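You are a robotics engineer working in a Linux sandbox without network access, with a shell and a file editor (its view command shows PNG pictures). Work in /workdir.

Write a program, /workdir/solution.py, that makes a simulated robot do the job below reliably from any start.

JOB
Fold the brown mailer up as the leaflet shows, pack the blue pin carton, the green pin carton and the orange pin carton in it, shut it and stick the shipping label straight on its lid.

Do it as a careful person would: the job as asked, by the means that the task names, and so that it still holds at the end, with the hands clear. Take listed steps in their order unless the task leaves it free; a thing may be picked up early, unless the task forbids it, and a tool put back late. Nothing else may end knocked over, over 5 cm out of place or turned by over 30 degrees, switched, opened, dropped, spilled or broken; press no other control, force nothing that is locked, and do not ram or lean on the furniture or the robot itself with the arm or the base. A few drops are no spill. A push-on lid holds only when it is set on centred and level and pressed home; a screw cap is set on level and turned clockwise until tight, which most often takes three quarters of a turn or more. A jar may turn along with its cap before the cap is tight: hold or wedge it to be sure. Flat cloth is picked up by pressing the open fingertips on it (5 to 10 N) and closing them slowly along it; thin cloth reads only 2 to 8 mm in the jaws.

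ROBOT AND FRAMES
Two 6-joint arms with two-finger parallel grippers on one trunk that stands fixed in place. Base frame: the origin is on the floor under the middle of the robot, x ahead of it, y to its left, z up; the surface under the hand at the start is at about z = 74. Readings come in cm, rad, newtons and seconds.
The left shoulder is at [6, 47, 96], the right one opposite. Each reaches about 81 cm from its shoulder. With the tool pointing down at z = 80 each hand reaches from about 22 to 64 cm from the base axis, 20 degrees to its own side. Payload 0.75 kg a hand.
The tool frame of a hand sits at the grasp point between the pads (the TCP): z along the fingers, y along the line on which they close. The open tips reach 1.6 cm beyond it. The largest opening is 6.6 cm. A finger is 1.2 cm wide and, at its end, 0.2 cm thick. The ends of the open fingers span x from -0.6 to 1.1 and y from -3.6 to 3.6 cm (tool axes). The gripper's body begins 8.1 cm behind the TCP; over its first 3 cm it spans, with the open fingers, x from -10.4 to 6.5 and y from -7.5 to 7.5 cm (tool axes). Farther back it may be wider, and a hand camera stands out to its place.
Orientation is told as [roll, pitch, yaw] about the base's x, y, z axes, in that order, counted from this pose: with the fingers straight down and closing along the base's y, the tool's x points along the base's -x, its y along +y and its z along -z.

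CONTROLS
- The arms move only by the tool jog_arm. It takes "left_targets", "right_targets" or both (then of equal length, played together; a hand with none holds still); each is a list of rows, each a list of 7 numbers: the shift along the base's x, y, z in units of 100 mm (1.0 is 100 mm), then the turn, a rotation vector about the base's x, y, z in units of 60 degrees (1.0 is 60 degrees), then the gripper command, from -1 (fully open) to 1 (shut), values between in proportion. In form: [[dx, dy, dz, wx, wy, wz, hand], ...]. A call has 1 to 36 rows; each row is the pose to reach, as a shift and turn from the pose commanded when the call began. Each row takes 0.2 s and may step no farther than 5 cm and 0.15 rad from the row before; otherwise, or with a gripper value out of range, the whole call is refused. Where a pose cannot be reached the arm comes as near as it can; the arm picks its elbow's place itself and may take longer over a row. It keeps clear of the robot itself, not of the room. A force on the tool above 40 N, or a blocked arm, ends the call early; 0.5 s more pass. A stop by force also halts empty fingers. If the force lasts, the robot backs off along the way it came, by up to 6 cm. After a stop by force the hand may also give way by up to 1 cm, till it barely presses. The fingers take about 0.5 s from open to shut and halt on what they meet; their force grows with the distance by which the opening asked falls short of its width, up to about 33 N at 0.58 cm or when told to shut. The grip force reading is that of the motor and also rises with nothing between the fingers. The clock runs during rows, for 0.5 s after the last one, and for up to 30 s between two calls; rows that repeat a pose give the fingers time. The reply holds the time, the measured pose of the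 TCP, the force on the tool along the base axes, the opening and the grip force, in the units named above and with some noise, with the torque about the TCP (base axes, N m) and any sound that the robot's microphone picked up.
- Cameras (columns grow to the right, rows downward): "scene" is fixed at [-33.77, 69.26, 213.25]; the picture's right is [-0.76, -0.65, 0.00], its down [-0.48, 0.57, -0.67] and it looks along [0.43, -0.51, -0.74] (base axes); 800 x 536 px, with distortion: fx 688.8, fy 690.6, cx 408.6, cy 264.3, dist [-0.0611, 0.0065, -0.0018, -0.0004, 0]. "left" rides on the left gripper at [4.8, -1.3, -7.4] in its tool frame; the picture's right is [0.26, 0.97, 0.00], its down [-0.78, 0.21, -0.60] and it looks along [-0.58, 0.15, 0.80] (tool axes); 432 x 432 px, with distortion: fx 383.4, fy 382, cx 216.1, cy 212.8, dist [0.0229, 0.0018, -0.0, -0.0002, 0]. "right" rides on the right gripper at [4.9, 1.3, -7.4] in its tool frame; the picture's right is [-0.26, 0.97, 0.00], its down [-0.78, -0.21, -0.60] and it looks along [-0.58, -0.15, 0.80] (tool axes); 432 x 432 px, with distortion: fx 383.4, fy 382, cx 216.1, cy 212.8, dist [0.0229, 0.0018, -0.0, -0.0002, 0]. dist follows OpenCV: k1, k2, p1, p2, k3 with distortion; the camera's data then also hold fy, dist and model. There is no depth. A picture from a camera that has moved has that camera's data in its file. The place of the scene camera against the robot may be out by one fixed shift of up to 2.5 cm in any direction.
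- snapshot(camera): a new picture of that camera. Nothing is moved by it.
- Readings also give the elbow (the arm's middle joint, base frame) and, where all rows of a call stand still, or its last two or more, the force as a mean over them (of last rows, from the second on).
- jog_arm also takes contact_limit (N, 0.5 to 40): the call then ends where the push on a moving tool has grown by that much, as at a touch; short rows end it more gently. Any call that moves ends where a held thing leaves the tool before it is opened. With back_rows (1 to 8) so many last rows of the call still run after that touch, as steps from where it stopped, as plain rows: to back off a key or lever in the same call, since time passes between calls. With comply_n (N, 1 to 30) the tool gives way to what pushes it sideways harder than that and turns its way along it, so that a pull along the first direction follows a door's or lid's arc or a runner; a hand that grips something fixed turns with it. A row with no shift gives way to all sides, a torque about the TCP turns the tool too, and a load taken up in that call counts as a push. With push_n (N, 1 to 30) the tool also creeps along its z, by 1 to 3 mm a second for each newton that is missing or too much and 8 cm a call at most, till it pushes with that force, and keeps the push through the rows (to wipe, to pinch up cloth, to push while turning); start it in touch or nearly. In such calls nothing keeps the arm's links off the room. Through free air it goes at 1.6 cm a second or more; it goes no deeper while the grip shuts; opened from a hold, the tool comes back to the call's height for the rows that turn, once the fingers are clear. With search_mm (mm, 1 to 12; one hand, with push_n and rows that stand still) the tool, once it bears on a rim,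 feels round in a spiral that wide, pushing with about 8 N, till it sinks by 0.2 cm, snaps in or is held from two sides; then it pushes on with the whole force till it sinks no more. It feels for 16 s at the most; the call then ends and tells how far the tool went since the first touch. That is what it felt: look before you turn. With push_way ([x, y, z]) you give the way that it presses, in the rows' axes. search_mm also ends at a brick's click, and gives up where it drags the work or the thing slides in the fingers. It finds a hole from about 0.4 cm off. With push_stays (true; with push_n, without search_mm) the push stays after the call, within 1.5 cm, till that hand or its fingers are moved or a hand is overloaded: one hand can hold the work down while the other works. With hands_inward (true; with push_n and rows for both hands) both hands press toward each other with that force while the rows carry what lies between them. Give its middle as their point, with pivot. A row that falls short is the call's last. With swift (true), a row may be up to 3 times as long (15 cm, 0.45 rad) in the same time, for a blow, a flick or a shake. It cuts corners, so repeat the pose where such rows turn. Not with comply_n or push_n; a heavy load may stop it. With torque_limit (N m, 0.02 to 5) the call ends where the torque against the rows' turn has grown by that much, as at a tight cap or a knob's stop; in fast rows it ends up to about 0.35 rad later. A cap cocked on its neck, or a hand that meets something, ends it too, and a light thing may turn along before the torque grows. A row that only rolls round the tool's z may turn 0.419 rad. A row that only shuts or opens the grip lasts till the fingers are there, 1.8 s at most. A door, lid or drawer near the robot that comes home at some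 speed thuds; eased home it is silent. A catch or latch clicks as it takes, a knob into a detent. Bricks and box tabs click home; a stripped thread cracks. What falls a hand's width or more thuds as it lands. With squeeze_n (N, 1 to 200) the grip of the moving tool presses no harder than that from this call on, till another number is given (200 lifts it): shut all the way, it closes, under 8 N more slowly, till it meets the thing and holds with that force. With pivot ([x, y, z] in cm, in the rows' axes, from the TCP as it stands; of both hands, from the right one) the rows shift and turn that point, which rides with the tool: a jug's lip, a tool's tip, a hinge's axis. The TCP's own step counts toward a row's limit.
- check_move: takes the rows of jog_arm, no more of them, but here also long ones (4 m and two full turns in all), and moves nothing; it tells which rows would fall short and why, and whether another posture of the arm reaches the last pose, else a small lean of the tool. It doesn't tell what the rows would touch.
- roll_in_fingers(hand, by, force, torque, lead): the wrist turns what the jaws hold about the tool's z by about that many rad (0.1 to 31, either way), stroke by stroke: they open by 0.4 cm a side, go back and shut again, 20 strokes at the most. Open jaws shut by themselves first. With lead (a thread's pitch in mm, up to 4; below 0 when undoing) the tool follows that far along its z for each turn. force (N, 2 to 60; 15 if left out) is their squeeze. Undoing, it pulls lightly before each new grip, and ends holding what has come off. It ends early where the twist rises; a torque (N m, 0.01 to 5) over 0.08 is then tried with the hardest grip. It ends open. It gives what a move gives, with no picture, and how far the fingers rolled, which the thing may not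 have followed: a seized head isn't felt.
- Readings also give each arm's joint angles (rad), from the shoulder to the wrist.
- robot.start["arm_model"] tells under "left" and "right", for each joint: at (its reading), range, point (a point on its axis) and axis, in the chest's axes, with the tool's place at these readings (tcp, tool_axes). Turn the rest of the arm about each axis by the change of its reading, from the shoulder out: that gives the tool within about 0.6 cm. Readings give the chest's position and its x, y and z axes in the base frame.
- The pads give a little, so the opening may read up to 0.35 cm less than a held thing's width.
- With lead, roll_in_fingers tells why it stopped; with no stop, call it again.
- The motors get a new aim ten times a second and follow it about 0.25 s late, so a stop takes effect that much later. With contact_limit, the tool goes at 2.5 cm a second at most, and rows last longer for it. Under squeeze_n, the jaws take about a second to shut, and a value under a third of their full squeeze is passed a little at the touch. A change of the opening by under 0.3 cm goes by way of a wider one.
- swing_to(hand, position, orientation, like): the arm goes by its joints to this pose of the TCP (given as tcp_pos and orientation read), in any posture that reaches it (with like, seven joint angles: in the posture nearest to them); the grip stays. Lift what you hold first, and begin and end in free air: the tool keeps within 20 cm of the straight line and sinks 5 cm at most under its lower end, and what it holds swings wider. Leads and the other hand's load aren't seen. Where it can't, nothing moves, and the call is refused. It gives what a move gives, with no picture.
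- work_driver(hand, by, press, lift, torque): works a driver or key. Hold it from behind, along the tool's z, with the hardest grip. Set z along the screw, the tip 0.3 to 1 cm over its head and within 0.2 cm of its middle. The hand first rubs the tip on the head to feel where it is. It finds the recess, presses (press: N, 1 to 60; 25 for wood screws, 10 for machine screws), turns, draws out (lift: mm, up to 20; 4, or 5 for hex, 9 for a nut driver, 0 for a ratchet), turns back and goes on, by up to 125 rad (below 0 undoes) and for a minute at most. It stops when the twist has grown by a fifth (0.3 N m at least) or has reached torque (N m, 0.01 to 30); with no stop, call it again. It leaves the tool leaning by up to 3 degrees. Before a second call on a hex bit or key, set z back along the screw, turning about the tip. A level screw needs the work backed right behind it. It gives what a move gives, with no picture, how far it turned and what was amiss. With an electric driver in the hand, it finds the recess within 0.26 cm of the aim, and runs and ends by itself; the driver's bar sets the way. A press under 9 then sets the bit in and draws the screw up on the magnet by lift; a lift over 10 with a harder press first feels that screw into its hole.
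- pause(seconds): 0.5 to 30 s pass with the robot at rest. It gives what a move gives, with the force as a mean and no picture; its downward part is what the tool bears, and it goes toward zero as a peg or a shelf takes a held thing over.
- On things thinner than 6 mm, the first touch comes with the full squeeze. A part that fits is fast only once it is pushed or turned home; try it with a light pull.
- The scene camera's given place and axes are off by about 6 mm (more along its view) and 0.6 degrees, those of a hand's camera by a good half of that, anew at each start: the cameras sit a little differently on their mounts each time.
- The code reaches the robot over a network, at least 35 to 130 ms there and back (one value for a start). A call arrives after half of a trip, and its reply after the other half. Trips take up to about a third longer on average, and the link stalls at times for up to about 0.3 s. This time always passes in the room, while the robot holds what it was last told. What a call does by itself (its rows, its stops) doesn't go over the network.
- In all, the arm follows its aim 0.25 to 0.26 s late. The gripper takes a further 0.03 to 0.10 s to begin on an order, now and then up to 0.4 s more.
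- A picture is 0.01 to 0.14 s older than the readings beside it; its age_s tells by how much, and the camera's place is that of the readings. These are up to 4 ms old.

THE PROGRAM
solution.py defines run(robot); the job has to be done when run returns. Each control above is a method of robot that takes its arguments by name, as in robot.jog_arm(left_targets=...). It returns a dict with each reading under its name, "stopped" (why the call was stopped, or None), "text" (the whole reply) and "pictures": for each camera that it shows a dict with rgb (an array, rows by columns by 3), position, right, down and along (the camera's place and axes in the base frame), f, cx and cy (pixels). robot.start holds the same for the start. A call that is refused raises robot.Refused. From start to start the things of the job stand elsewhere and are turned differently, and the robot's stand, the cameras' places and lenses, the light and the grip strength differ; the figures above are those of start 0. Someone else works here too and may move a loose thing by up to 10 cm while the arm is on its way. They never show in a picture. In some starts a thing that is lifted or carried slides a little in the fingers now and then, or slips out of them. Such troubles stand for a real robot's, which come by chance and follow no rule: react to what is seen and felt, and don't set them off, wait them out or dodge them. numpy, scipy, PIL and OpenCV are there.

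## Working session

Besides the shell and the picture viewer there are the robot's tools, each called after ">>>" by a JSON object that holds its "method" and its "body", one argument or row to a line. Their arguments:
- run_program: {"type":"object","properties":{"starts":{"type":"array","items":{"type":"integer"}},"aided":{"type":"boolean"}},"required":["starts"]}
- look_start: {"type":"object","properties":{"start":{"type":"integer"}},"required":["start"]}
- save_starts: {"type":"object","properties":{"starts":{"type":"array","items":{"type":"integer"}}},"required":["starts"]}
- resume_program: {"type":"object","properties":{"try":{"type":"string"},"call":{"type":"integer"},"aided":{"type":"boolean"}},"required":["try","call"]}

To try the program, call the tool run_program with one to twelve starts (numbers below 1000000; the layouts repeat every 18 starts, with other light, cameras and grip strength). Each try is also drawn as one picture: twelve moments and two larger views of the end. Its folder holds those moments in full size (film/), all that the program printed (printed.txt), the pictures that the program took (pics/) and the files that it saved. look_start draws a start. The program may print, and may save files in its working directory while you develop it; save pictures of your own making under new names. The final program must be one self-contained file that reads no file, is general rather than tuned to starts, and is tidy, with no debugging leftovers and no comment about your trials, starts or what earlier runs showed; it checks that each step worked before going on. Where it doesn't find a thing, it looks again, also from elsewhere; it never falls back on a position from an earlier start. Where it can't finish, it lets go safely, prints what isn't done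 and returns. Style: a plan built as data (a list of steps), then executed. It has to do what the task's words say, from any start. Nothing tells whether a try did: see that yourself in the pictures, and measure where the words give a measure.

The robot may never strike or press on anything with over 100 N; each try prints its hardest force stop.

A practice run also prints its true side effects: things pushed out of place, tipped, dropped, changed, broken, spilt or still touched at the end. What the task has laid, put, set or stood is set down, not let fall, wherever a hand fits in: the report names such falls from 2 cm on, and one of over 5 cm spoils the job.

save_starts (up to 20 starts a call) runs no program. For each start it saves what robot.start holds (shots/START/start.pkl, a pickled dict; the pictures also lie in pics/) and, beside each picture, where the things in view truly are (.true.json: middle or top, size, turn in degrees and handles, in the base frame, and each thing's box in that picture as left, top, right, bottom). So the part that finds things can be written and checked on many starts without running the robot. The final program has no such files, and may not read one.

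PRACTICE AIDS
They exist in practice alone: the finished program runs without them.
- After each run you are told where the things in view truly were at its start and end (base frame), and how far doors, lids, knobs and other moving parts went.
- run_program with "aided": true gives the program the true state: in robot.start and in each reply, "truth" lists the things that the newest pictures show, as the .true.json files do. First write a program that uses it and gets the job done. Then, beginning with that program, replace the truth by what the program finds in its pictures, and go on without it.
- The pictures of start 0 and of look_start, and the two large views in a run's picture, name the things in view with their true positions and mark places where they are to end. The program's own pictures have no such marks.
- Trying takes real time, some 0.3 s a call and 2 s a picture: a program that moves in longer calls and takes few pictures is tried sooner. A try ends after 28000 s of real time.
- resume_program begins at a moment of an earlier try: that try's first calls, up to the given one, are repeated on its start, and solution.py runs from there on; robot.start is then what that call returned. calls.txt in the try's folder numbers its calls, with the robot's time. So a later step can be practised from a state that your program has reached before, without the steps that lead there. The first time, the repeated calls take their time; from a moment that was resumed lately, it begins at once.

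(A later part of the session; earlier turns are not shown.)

```bash
cd /workdir/dev; cat dev2.py mk2.py vb.py vlib.py dry2.py; ls ../runs | tail -8
```

```text
import pickle, builtins, sys, traceback
np.set_printoptions(precision=2,suppress=True,linewidth=200)
_out=open('out.txt','w')
def print(*a,**k): builtins.print(*a,file=_out,flush=True,**k)
SHORT={'front wall':'front','back wall':'back','lid':'lid','tuck flap':'tuck'}
for _s in HANDS:
    for _n,_k in(('outer wall','outer'),('wall top','top'),('inner wall','inner'),('front ear','front ear'),('back ear','back ear'),('lid wing','wing')): SHORT[_s+' '+_n]=_s+' '+_k
ab=lambda k:k if ' ' not in k else k[0].upper()+''.join(w[0] for w in k.split()[1:])
class Tap:
    def __init__(s,robot): s.r=robot; s.start=robot.start; s.Refused=robot.Refused; s.n=0; s.truth={t['name']:t for t in robot.start.get('truth',[])}; s.fresh=set()
    def __getattr__(s,n):
        def f(**k):
            r=getattr(s.r,n)(**k); s.n+=1; s.truth.update({t['name']:t for t in r.get('truth',[])}); s.fresh={t['name'] for t in r.get('truth',[])}
            extra=[l for l in r['text'].split('\n') if l.strip() and not l.startswith(('left_','right_','chest','clock','left joints','right joints','stops so'))]
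            if extra and n!='snapshot': print('   !',s.n,extra)
            return r
        return f
def truth_of(R):
    t=R.truth; m=t.get('brown mailer')
    if m is None: return None,{},set()
    return level(m['centre'][0],m['centre'][1],74.0,(m['yaw']+270)%360-180),{k:t['brown mailer '+n]['now'] for n,k in SHORT.items() if 'brown mailer '+n in t},{k for n,k in SHORT.items() if 'brown mailer '+n in R.fresh}
_go=Arms.go
def go(s,**k):
    fr=sys._getframe(1); name=fr.f_code.co_name
    try: _go(s,**k)
    finally:
        if name not in('photograph','settle'):
            R=s.robot; o=f' .[{R.n}] {name}:{fr.f_lineno-JOB0}'
            for h in HANDS:
                if h in k or s.push[h].any(): o+=f' {h[0]}: e{(s.at(h)[:3,3]-s.aim[h][:3,3]).round(1)} F{s.force(h).round(0)} w{s.opening(h)}'
            B,f,fresh=truth_of(R)
            if B is not None: o+=f" | {B[:2,3]} y{heading(B):.0f} t{R.truth['brown mailer']['tilt']:.0f} "+' '.join(f"{ab(k)}{'=' if k in fresh else '~'}{v:.0f}" for k,v in f.items() if abs(v)>1.5)
            print(o)
Arms.go=go
LOOKS=[]; _locate=Job.locate; _fit=fit_mailer; FITS=[]
def fit_mailer(*a,**k): FITS.append(_fit(*a,**k)); return FITS[-1]
def locate(job,pictures,expected):
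    prior=(job.tray,dict(job.folds)); FITS.clear(); ok=_locate(job,pictures,expected); B,f,fresh=truth_of(job.robot); fit=min(FITS,key=lambda f:f.flaw)
    LOOKS.append(dict(step=job.step,call=job.robot.n,pics=[(p.camera.hand,p.rgb,p.q) for p in pictures],prior=prior,expected=expected,true=(B,f,fresh),ok=ok,fit=tuple(fit)))
    o=f'LOOK {len(LOOKS)-1} [{job.robot.n}] {"".join(p.camera.hand[0] for p in pictures)} ok={ok} flaw={fit.flaw:.3f} m={fit.matched} sh={fit.share:.2f}'
    if B is None: print(o,fit.tray[:2,3],f'y{heading(fit.tray):.1f}',' '.join(f'{ab(k)}={v:.0f}' for k,v in fit.folds.items() if abs(v)>4)); return ok
    e=fit.tray[:2,3]-B[:2,3]; ey=heading(fit.tray)-heading(B); ef={k:fit.folds[k]-f[k] for k in fresh}
    print(o,f'e{e} y{ey:.1f}',' '.join(f'{ab(k)}={f[k]:.0f}{v:+.0f}' for k,v in sorted(ef.items()) if abs(v)>4 or k in('front','back')))
    if OVERRIDE:
        if not ok or np.linalg.norm(e)>1.2 or abs(ey)>3: job.tray=B; job.folds={**prior[1],**expected,**{k:f[k] for k in fresh}}; print('   OVERRIDE pose'); ok=True
        for k,v in ef.items():
            if abs(job.folds[k]-f[k])>(3 if k=='front' else 8): job.folds[k]=f[k]; print('   OVERRIDE',k)
    return ok
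Job.locate=locate
_fb=find_block; BLOCKS=[]
def find_block(pictures,name,size,middle,span):
    T=_fb(pictures,name,size,middle,span); t=TAP.truth.get('shipping label' if name=='label' else name+' pin carton')
    BLOCKS.append(dict(call=TAP.n,pics=[(p.camera.hand,p.rgb,p.q) for p in pictures],args=(name,size,middle,span),T=T,true=t))
    print('BLOCK',len(BLOCKS)-1,name,None if T is None else (T[:2,3],round(heading(T))),t and (t['centre'],(t['yaw']+90*(name=='label')+90)%180-90,t['tilt'])); return T
def run(robot):
    global TAP
    tap=TAP=Tap(robot); job=Job(tap); a=job.arms; marks={}
    if RESUME:
        tap.n,da,dj,dc,tr=pickle.loads(RESUME[1]); a.__dict__.update(da); job.__dict__.update(dj); tap.truth={**tr,**tap.truth}
        for h in HANDS: job.cameras[h].__dict__.update(dc[h])
    def cams(): return {h:{**c.__dict__,'lens':{k:v for k,v in c.lens.items() if k!='rgb'},'open_view':np.asarray(c.open_view).astype(bool)} for h,c in job.cameras.items()}
    def mark(n):
        marks[n]=pickle.dumps((tap.n,{k:v for k,v in a.__dict__.items() if k not in('robot','reply','raw','q')},{k:v for k,v in job.__dict__.items() if k not in('arms','robot','cameras')},cams(),tap.truth))
        print('==',n,'call',tap.n,'t',a.reply['clock']); job.step=n
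    try:
        names=['_'.join([p[0].__name__]+[str(x).replace(' ','') for x in p[1:]]) for p in PLAN]
        names=[n+('' if n not in names[:i] else str(names[:i].count(n)+1)) for i,n in enumerate(names)]
        for n,p in list(zip(names,PLAN))[names.index(RESUME[2]) if RESUME else 0:]:
            mark(n)
            if n==STOP: break
            if not RETRY and p[0] not in(make_room,pack_carton): p[0](job,*p[1:])
            elif not carry_out(job,*p): print('GAVE UP'); break
            if n=='survey': print('lane',job.lane,{h:np.degrees(a.offset[h]).round(1) for h in HANDS})
        else: mark('end')
    except Exception:
        print('FAIL',traceback.format_exc()[-400:]); mark('fail')
    finally: pickle.dump(marks,open('marks.pkl','wb')); pickle.dump((cams(),LOOKS,BLOCKS),open('looks.pkl','wb'))
# python3 mk2.py [override] [retry] [% stop] [@ TRY mark [first]] [+ extra.py]
import sys,pickle,glob
a=sys.argv[1:]; res=None; stop=None; extra=''
if '+' in a: i=a.index('+'); extra=open(a[i+1]).read(); a=a[:i]+a[i+2:]
if '%' in a: i=a.index('%'); stop=a[i+1]; a=a[:i]+a[i+2:]
if '@' in a:
    i=a.index('@'); t,m=a[i+1],a[i+2]; first=a[i+3] if len(a)>i+3 else m; a=a[:i]
    d=sorted(glob.glob(f'/workdir/runs/{t}')+glob.glob(f'/workdir/runs/{t}_*'))[0]; M=pickle.load(open(d+'/marks.pkl','rb')); res=(m,M[m],first)
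    print('try',d.split('/')[-1],'call',pickle.loads(M[m])[0])
lib=''.join(open(f).read() for f in ['kin.py','arms.py','model.py','see.py'])
open('/workdir/solution.py','w').write(f'RESUME={res!r}; STOP={stop!r}; OVERRIDE={"override" in a}; RETRY={"retry" in a}; JOB0={lib.count(chr(10))+1}\n'+lib+open('job.py').read()+extra+open('dev2.py').read())
# python3 vb.py RUN b|l i j k...
exec(open('/workdir/dev/vlib.py').read())
def load_looks(run):
    C,L,B=pickle.load(open(glob.glob(f'/workdir/runs/{run}*')[0]+'/looks.pkl','rb')); cams={}
    for h in HANDS: cams[h]=Camera.__new__(Camera); cams[h].__dict__.update(C[h])
    def pics(e):
        out=[]
        for h,rgb,q in e['pics']:
            p=Picture.__new__(Picture); p.camera,p.rgb,p.q,p.play=cams[h],rgb,q,np.zeros(6); p.place(); out.append(p)
        return out
    return L,B,pics
if __name__=='__main__' and len(sys.argv)>2:
    ims=[]
    for spec in sys.argv[1:]:
        run,kind,idx=spec.split(':'); L,B,pics=load_looks(run)
        for i in map(int,idx.split(',')):
            if kind=='b': ims+=[np.clip(p.rgb*p.camera.gain,0,255).astype(np.uint8) for p in pics(B[i])]
            else: ims+=[overlay(p,Fit(*L[i]['fit'])) for p in pics(L[i])]
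    sheet(ims,min(4,len(ims)),0.75 if len(ims)>3 else 1)
import pickle,glob,time,sys
from PIL import Image

exec(''.join(open('/workdir/dev/'+f).read() for f in ['kin.py','arms.py','model.py','see.py']))
np.set_printoptions(precision=2,suppress=True,linewidth=220)
def overlay(p,fit,reach=4):
    im=np.clip(p.rgb*p.camera.gain,0,255).astype(np.uint8).copy(); fr=fit.tray@np.array(list(panel_frames(fit.folds).values())); t=edge_terms(p,fr,reach,True)
    if t is not None:
        for P,m,w in zip(p.project(t[0]),t[3],t[4]): cv2.circle(im,tuple(int(round(v)) for v in P),1,(0,255,0) if w>0.55 and abs(m)<2.5 else (0,128,255) if w>0.25 and abs(m)<2.5 else (255,0,0),-1)
    return im
def sheet(ims,cols=4,scale=0.8,out='/workdir/pics/a.png'):
    ims=[cv2.resize(i,None,fx=scale,fy=scale,interpolation=cv2.INTER_AREA) for i in ims]; ims+=[ims[0]*0]*(-len(ims)%cols)
    Image.fromarray(np.vstack([np.hstack(ims[i:i+cols]) for i in range(0,len(ims),cols)])).save(out)
def yaw_of(T): return np.degrees(np.arctan2(T[1,0],T[0,0]))
def load_survey(d):
    log=pickle.load(open(d+'/log.pkl','rb')); st=log[0][2]; cams={h:Camera(h,st) for h in HANDS}
    pics=[Picture(cams[h],st['pictures'][h]) for h in HANDS]+[Picture(cams[k['camera']],r['pictures'][k['camera']]) for n,k,r in log if n=='snapshot' and k['camera']!='scene'][:16]
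    for h in HANDS: cams[h].balance([p for p in pics if p.camera.hand==h])
    B=search_mailer(pics,{},(31,-2),20,range(-42,43,4))
    f=fit_mailer(pics,B,{},{n:0.1 for n in NAMES},(48,40,32,24,16,10,6,4,3,3),leeway=4,calibrate=True)
    T={}
    for n,k,r in log: T.update({t['name']:t for t in r.get('truth',[]) if t['name'] not in T})
    return pics,f,T,log
# python3 dry2.py START [LANE]
import sys,json,glob,pickle
from scipy.spatial import cKDTree
from PIL import Image
src=open('/workdir/dev/dz.py').read()
FILES=['kin.py','arms.py','model.py','see.py','job.py']
for f in FILES: exec(compile(open('/workdir/dev/'+f).read(),f,'exec'))
exec(src[src.index('def loft'):].replace('def hand(','def handpts(').replace('=hand(T,w)','=handpts(T,w)').replace('pr(hand(T,w))','pr(handpts(T,w))'))
np.set_printoptions(precision=1,suppress=True,linewidth=200)
N=int(sys.argv[1]); VERB=len(sys.argv)>2
TR={}
for f in glob.glob(f'/workdir/shots/{N}/pics/*.true.json'):
    for t in json.load(open(f))['things']: TR[t['name']]=t
class Fake:
    Refused=ValueError; start=pickle.load(open(f'/workdir/shots/{N}/start.pkl','rb'))
clock=[0]; ROWS={}; count=[0]; LOW=[]
_commands=Arms.commands
def commands(s,h,rows,moving): ROWS[h]=(rows,moving); return _commands(s,h,rows,moving)
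Arms.commands=commands
_go=Arms.go
def go(s,**k):
    _go(s,**k); count[0]+=1; worst={}; m=PART!='tip'; fr=sys._getframe(1); names=[]
    while fr.f_code.co_name!='<module>': names.append(fr.f_code.co_name); fr=fr.f_back
    F=panel_frames(job.folds) if job.tray is not None and (k.get('free') or names[0] in('pack_carton','lay_label','stick_label')) else {}
    def rep(k,D,i):
        j=np.argmin(np.where(m,D,99))
        if D[j]<worst.get(k,(0.7,))[0]: worst[k]=(D[j],PART[j],i)
    n=len(ROWS['left'][0])
    for i in range(n):
        PP={}
        for h in HANDS:
            T,f,w=ROWS[h][0][i]; P=PP[h]=handpts(T,w)
            if not ROWS[h][1] or all(np.allclose(r[0],T) for r in ROWS[h][0]) and n>1: continue
            q=inverse(h,T); d=np.linalg.norm(T[:3,3]-T[:3,2]*WRIST-[6,47*SIDE[h],96])
            if d>58.8: worst[h[0]+' far']=min(worst.get(h[0]+' far',(0,)),(-d,'',i))
            if d<17: worst[h[0]+' near']=min(worst.get(h[0]+' near',(99,)),(d,'',i))
            if q[4]<0.25: worst[h[0]+' sing']=min(worst.get(h[0]+' sing',(9,)),(q[4],'',i))
            if (q<Q_LOW+0.08).any() or (q>Q_HIGH-0.08).any(): worst[h[0]+' lim']=(0,str(q),i)
            rep(h[0]+' table',P[:,2]-74,i); rep(h[0]+' plate',np.hypot(np.maximum(P[:,0]-19,0),np.maximum(P[:,2]-83,0))-0.5,i)
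            if names[-1] not in('take_label',): L=apply(inv(LAB),P); rep(h[0]+' feeder',np.linalg.norm(np.maximum(np.abs(L-[2.6,0,-3.75])-[6,5.9,3.75],0),axis=1)-0.5,i)
            if names[-1] not in('make_room','pack_carton'):
                for c,C in job.cartons.items():
                    if c not in job.packed: rep(h[0]+' '+c,np.linalg.norm(np.maximum(np.abs(apply(inv(C),P))-[7.8,1.5,0.8],0),axis=1)-0.3,i)
                if h=='left': LOW.append(P[P[:,2]<76.4][:,:2]-[0,job.lane])
            for nm,M in F.items(): rep(h[0]+' '+nm,pdist(apply(inv(job.tray@M),P),PANELS[nm][3]),i)
        gg,ii=cKDTree(PP['left']).query(PP['right'],distance_upper_bound=3); g=gg.min()
        if g<worst.get('hands',(2.0,))[0]: worst['hands']=(g,PART[ii[gg.argmin()]]+'-'+PART[gg.argmin()],i)
    if not VERB: worst={k:v for k,v in worst.items() if k[2:] not in PANELS and k!='hands' and k[2:]!='table'}
    if worst: print(f'  #{count[0]} {names[-1]}/{names[0]}:{sys._getframe(1).f_lineno} n={n}:',' '.join(f'[{k} {v[0]:.1f} {v[1]}@{v[2]}]' for k,v in worst.items()))
Arms.go=go
def joints(h,T):
    q=inverse(h,T)
    if q is None: raise Trouble(f'{h} {T[:3,3]} unreachable')
    return q
def send(s,c,swift,tries=0):
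    for h in HANDS:
        prev=s.command[h]
        for T,_ in c[h]:
            d,a=gap(prev,T); prev=T
            if d>(15 if swift else 5) or a>(0.45 if swift else 0.15): print('  ROW TOO LONG',count[0]+1,h,round(d,1),round(a,2))
        s.command[h]=prev; s.q[h]=inverse(h,s.aim[h])
    clock[0]+=0.2*len(c['left'])+0.65; s.reply={**s.reply,'text':'click' if sys._getframe(3).f_code.co_name=='bear_on' and s.width['left']*s.width['right']==0 and max(s.width.values())==0 else ''}
Arms.send=send
Arms.pause=lambda s,seconds: clock.__setitem__(0,clock[0]+seconds)
Arms.force=lambda s,h:-s.push[h]
Arms.opening=lambda s,h:{'require_card':0.3,'require_carton':3.0,'roll_side':0.9}.get(sys._getframe(1).f_code.co_name,6.6)
Job.snapshot=lambda s,h:None
def locate(s,p,e): s.folds={**s.folds,**e}; return True
Job.locate=locate
def TP(n,o=0): t=TR[n]; return level(*t['centre'],(t['yaw']+o+90)%180-90)
LAB=TP('shipping label',90)
def find_block(p,name,size,mid,span): return (LAB if span>6 else level(*mid,heading(job.tray))) if name=='label' else job.cartons[name]
def scene_table():
    d=Fake.start['pictures']['scene']; x,y=np.meshgrid(np.arange(-10,100),np.arange(-80,90),indexing='ij'); P=np.dstack([x,y,0*x+74.0]).reshape(-1,3)
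    R=np.array([d['right'],d['down'],d['along']]); px=cv2.projectPoints((P-d['position'])@R.T,np.zeros(3),np.zeros(3),np.array([[d['f'],0,d['cx']],[0,d['fy'],d['cy']],[0,0,1]]),np.array(d['dist']))[0].reshape(*x.shape,2)
    c=np.log(sample(d['rgb'].astype(np.float32),px)+6); m=((c[...,1]-c[...,0]>0.22)&(abs(c[...,2]-c[...,1])<0.16)&(c[...,1]>4.2)).astype(np.uint8); m=cv2.morphologyEx(m,cv2.MORPH_OPEN,np.ones((3,3)))
    hull=cv2.convexHull(np.argwhere(m)[:,::-1].astype(np.int32)); M=cv2.fillConvexPoly(0*m,hull,1)[10:85,80:160]>0; M[:19]=0; M[64:]=0
    return M
def survey(job):
    for view in SURVEY: job.photograph(**{h: job.view(h, *view) for h in HANDS})
    job.tray=TP('brown mailer',90); job.tray[2,3]=74; job.folds=dict.fromkeys(NAMES,0.0); job.label=LAB
    job.cartons={c:TP(c+' pin carton') for c in COLOURS}
    feeder = apply(job.label, [[u, v, 0] for u in (-3.4, 8.6) for v in (-5.9, 5.9)]); raw=feeder[:, 1].max() + 36.3
    job.lane = float(np.clip(raw, 1.5, 12)); job.table=scene_table()
    print('start',N,'lane',round(job.lane,1),'raw',round(raw),'edge',job.table.any(0).sum())
job=Job(Fake())
import time
for p in [(survey,)]+PLAN[1:]:
    if VERB: print('==',p[0].__name__,p[1:],round(clock[0]),'#',count[0])
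    try:
        if p[0] is make_room: t=time.time(); print('  park',[(c,T[:2,3],round(heading(T))) for c,T in plan_parking(job)],round(time.time()-t,1))
        p[0](job,*p[1:])
    except Trouble as t: print('TROUBLE',p[0].__name__,t); break
print('end',round(clock[0]))
if VERB:
    L=np.concatenate(LOW); print({x:L[np.abs(L[:,0]-x)<2][:,1].max().round(1).item() for x in range(16,70,4) if (np.abs(L[:,0]-x)<2).any()})
068_start17
068_start3
068_start7
069_start7
070_start13
070_start2
070_start3
070_start7
```

```bash
cd /workdir/dev; sed -n 478,512p job.py; for s in 7 3 13; do echo == $s; sed -n '/== squeeze/,$p' ../runs/070_start$s/out.txt | cut -c1-260; done; grep -n "def squeeze" -A28 fold2.py | head -60
```

```text
        return way(job.aimed(hinge - r * along, R, TIP + [0, s * max(width - 0.3, 0) / 2, 0]), None, width)
    pinch_flaps(job, [hand], -3.0, 0)
    arms.go(step=1.5, hold=2, **{hand: [grip(25, 64, 3.8, 3), grip(55, 70, 3.9, 5), grip(88, 82, 3.9)]})
    arms.go(step=2, **{hand: [grip(56, 76, 3.9), grip(50, 74, 3.9, 12, 3.0), grip(48, 72, 9.5, 12, 4.0)]})
    job.folds.update({hand + ' outer': 48, hand + ' inner': 30})


def square_walls(job, hand):
    """Nudges the back wall and turns the front wall upright, so that the side wall can close over their ears."""
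    arms, holder = job.arms, job.holder
    arms.go(free=True, **{hand: [way(shifted(arms.aim[hand], job.toward([-3, SIDE[hand] * 10, 1])), ZERO, 0.0), behind_back(job, hand, 62, v=24)]})
    arms.go(**{hand: [behind_back(job, hand, a) for a in (62, 80, 93, 93, 70)] + [behind_back(job, hand, 70, v=24)]})
    job.look([hand], 'tray', {'back': 87, hand + ' outer': 48, hand + ' inner': 30})
    job.require(hand + ' outer', 30)
    if abs(job.folds['front'] - 86.5) > 1.5:
        arms.go(hold=1, **{holder: job.tray @ upright(job, 0.75, 7) @ inv(job.tray) @ arms.aim[holder]})
        job.look([hand])


# For each bend of the side flap: the tool's lean outward and backward, and the outer fingertip's depth and place along the wall.
CALIPER = {65: (50, 10, 2.3, -2.0), 80: (40, 11, 2.3, -2.0), 95: (26, 15, 2.3, -1.8), 110: (20, 17, 2.5, -1.5),
           130: (15, 22, 3.1, -1.0), 160: (8, 26, 3.1, -0.4), 180: (0, 28, 3.1, 0)}


def caliper(job, hand, bend, width=None, out=0.0, up=0.0, steeper=0.0):
    """The jaws astride the side wall's top, one tip on the outer wall and one on the flap, which is bent in so far."""
    s = SIDE[hand]
    lean, back, depth, u = blend(bend, CALIPER)
    R = rx(-s * np.radians(lean - steeper)) @ ry(-np.radians(back)) @ DOWN
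    if width is None:
        width = min((depth * sin(bend) + 0.33 + np.interp(bend, (65, 180), (0, 0.6))) / -cos(bend + lean), 6.6)
    return way(job.aimed([u, s * (11.0 + out), 7.5 - depth + up], R, TIP + [0, s * width / 2, 0]), None, width)


def astride(job, hand, lean, slack=0.0, down=0.0, reach=1.3, up=0.0):
== 7
== squeeze_flaps call 52 t 61.0
 .[53] squeeze_flaps:300 l: e[-0.2  0.   0.3] F[ 1. -0.  1.] w6.59 r: e[ 0.1 -0.3  0. ] F[1. 1. 1.] w6.59 | [32.3  1. ] y1 t0 
 .[54] squeeze_flaps:301 l: e[-0.1  0.  -0.1] F[1. 0. 1.] w6.59 r: e[-0.1 -0.3  0.1] F[ 1. -0.  1.] w6.59 | [32.3  1. ] y1 t0 
 .[56] squeeze_flaps:303 l: e[-0.1  0.   0.1] F[-2.  3. 20.] w6.59 r: e[-0.1 -0.   0.1] F[-1. -2. 14.] w6.59 | [32.3  1. ] y1 t0 
 .[57] squeeze_flaps:305 l: e[-0.4 -0.7  0.1] F[-1. 10.  1.] w6.59 r: e[ 0.1 -0.5 -0. ] F[ -2. -13.   2.] w6.59 | [32.5  0.4] y1 t0 
 .[58] squeeze_flaps:307 l: e[-0.5 -0.1 -0.5] F[-0.  0. -1.] w6.59 r: e[-0.5  0.2 -0.7] F[ 0. -1. -0.] w6.59 | [33.2  5.5] y-1 t0 Lt=2 Li=10 Rt=9 Ri=7
 .[59] squeeze_flaps:308 l: e[-0.2 -0.  -0.2] F[-2. -0. -3.] w6.59 r: e[ 0.1  0.2 -0.3] F[-0. -1. -2.] w6.59 | [33.2  5.5] y-1 t0 Lt=2 Li=10 Rt=9 Ri=7
LOOK 2 [62] lr ok=True flaw=0.001 m=278 sh=0.94 e[0.27 0.1 ] y-0.1 front=0+0 Li=10+21 Ri=7+11 Rt=9-9
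   OVERRIDE right top
   OVERRIDE left inner
   OVERRIDE right inner
FAIL job,*p[1:])
                                                         ~~~~^^^^^^^^^^^^
  File "solution.py", line 998, in squeeze_flaps
    job.require(hand + ' inner', 15)
    ~~~~~~~~~~~^^^^^^^^^^^^^^^^^^^^^
  File "solution.py", line 767, in require
    raise Trouble(f'the {crease} crease stands at {self.folds[crease]:.0f} degrees')
<run_path>.Trouble: the left inner crease stands at 10 degrees

== fail call 62 t 74.2
== 3
== squeeze_flaps call 68 t 87.0
 .[69] squeeze_flaps:300 l: e[ 0.1 -0.  -0.1] F[ 0. -0.  1.] w6.57 r: e[ 0.2  0.1 -0.1] F[ 2. -0.  1.] w6.59 | [32.2  6.7] y2 t0 
 .[70] squeeze_flaps:301 l: e[ 0.   0.1 -0. ] F[ 2. -1.  2.] w6.57 r: e[-0. -0.  0.] F[0. 1. 1.] w6.59 | [32.2  6.7] y2 t0 
 .[71] squeeze_flaps:303 l: e[-0.   0.1  0.2] F[-2.  3. 23.] w6.57 r: e[-0.1 -0.1  0.1] F[-3. -2. 16.] w6.59 | [32.2  6.7] y2 t0 
 .[72] squeeze_flaps:305 l: e[-0.   0.6 -0. ] F[-2. 12.  0.] w6.59 r: e[-0.6  0.8  0.1] F[-1. -9.  2.] w6.59 | [32.3  7.2] y1 t0 
 .[73] squeeze_flaps:307 l: e[-0.3  0.3 -0.4] F[-1.  3. -2.] w6.58 r: e[-0.2 -0.5 -0.7] F[-2. -5.  1.] w6.59 | [32.6  7.9] y2 t0 Lo=22 Lt=20 Li=22 Ro=13 Rt=22 Ri=20
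 .[74] squeeze_flaps:308 l: e[ 0.1  0.2 -0.3] F[ 0.  0. -3.] w6.57 r: e[ 0.  -0.3 -0.5] F[-0. -0. -3.] w6.59 | [32.4  8. ] y2 t3 Lo=24 Lt=16 Li=18 Ro=15 Rt=19 Ri=17
LOOK 3 [77] lr ok=False flaw=0.404 m=24 sh=0.08 e[ 1.69 -3.31] y-4.7 front=0-0 Li=15-15 Lo=75-75 Lt=14-14 Ri=13+19 Ro=12-12 Rt=15-15
   OVERRIDE pose
FAIL ob,*p[1:])
                                                         ~~~~^^^^^^^^^^^^
  File "solution.py", line 998, in squeeze_flaps
    job.require(hand + ' inner', 15)
    ~~~~~~~~~~~^^^^^^^^^^^^^^^^^^^^^
  File "solution.py", line 767, in require
    raise Trouble(f'the {crease} crease stands at {self.folds[crease]:.0f} degrees')
<run_path>.Trouble: the right inner crease stands at 13 degrees

== fail call 77 t 99.8
== 13
== squeeze_flaps call 46 t 53.8
 .[47] squeeze_flaps:300 l: e[-0.1 -0.1  0. ] F[ 1. -1.  1.] w6.6 r: e[-0.1  0.2 -0.1] F[1. 1. 1.] w6.6 | [31.5  9.4] y1 t0 
 .[48] squeeze_flaps:301 l: e[-0.2  0.   0. ] F[ 2. -1.  1.] w6.6 r: e[-0.2  0.1  0. ] F[-0.  0.  1.] w6.6 | [31.5  9.4] y1 t0 
 .[50] squeeze_flaps:303 l: e[-0.2  0.2 -0.1] F[-1.  3. 20.] w6.6 r: e[-0.1 -0.   0.3] F[-4. -6. 19.] w6.6 | [31.5  9.4] y1 t0 
   ! 51 ['stopped in row 5 (left hand): the force on the tool passed its limit at 41 N (the readings are from after the stop); the commanded pose is now the measured one']
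 .[51] squeeze_flaps:305 l: e[0. 0. 0.] F[-0.  1.  1.] w6.58 r: e[0. 0. 0.] F[ 2.  1. -1.] w6.6 | [31.4 10.4] y0 t0 
FAIL irst + 36] for h in HANDS}, free)
    ~~~~~~~~~^^^^^^^^^^^^^^^^^^^^^^^^^^^^^^^^^^^^^^^^^^^^^^^^^^^^^^^^^
  File "solution.py", line 297, in send
    raise Trouble(f'the arms were stopped: {stop}')
<run_path>.Trouble: the arms were stopped: stopped in row 5 (left hand): the force on the tool passed its limit at 41 N (the readings are from after the stop); the commanded pose is now the measured one

== fail call 51 t 61.0
94:def squeeze_flaps(job, angle=75, load=10.0):
95-    """Presses on the edges of both side flaps at once, so that they buckle up at their inner creases."""
96-    arms = job.arms
97-    slip = {h: np.zeros(3) for h in HANDS}
98-
99-    def finger(hand, a, back=0.0, up=0.0):
100-        s = SIDE[hand]
101-        point = [0.5, s * (18.7 + (7.27 + back) * cos(a)), (7.27 + back) * sin(a) + up] + slip[hand]
102-        return job.aimed(point, leaning(s * 90, 10 + 0.2 * a), V, TIP + [0, s * 3.3, 0])
103-
104-    def astray(hand):
105-        return job.tray[:3, :3].T @ (arms.at(hand)[:3, 3] - finger(hand, 0)[:3, 3])
106-
107-    def thrust(hand, a, force):
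108-        return job.toward([0, -SIDE[hand] * force * cos(a), -force * sin(a)])
109-    arms.go(free=True, **{h: way(finger(h, 0, 1.0, 6), ZERO, 6.6) for h in HANDS})
110-    arms.go(step=2, **{h: finger(h, 0, 1.0, 0.6) for h in HANDS})
111-    arms.settle(*HANDS, within=0.2)
112-    arms.go(step=0.4, **{h: way(finger(h, 0, 1.0), -7 * UP) for h in HANDS})
113-    for h in HANDS:
114-        slip[h] += astray(h) * UP
115-    S(job, f'land', *HANDS)
116-    arms.go(step=0.3, **{h: [way(finger(h, 0), thrust(h, 0, load) - 5 * UP), way(None, thrust(h, 0, load) - 2 * UP)] for h in HANDS})
117-    for h in HANDS:
118-        slip[h] += astray(h) * V
119-    S(job, f'load {slip}', *HANDS)
120-    job.moving = [h + ' inner' for h in HANDS]
121-    arms.go(step=1, **{h: [way(finger(h, a), thrust(h, a, load - a / 20) + UP * cos(a)) for a in np.linspace(0, angle, 9)[1:]] for h in HANDS})
122-    job.folds.update({h + ' inner': angle for h in HANDS})
```

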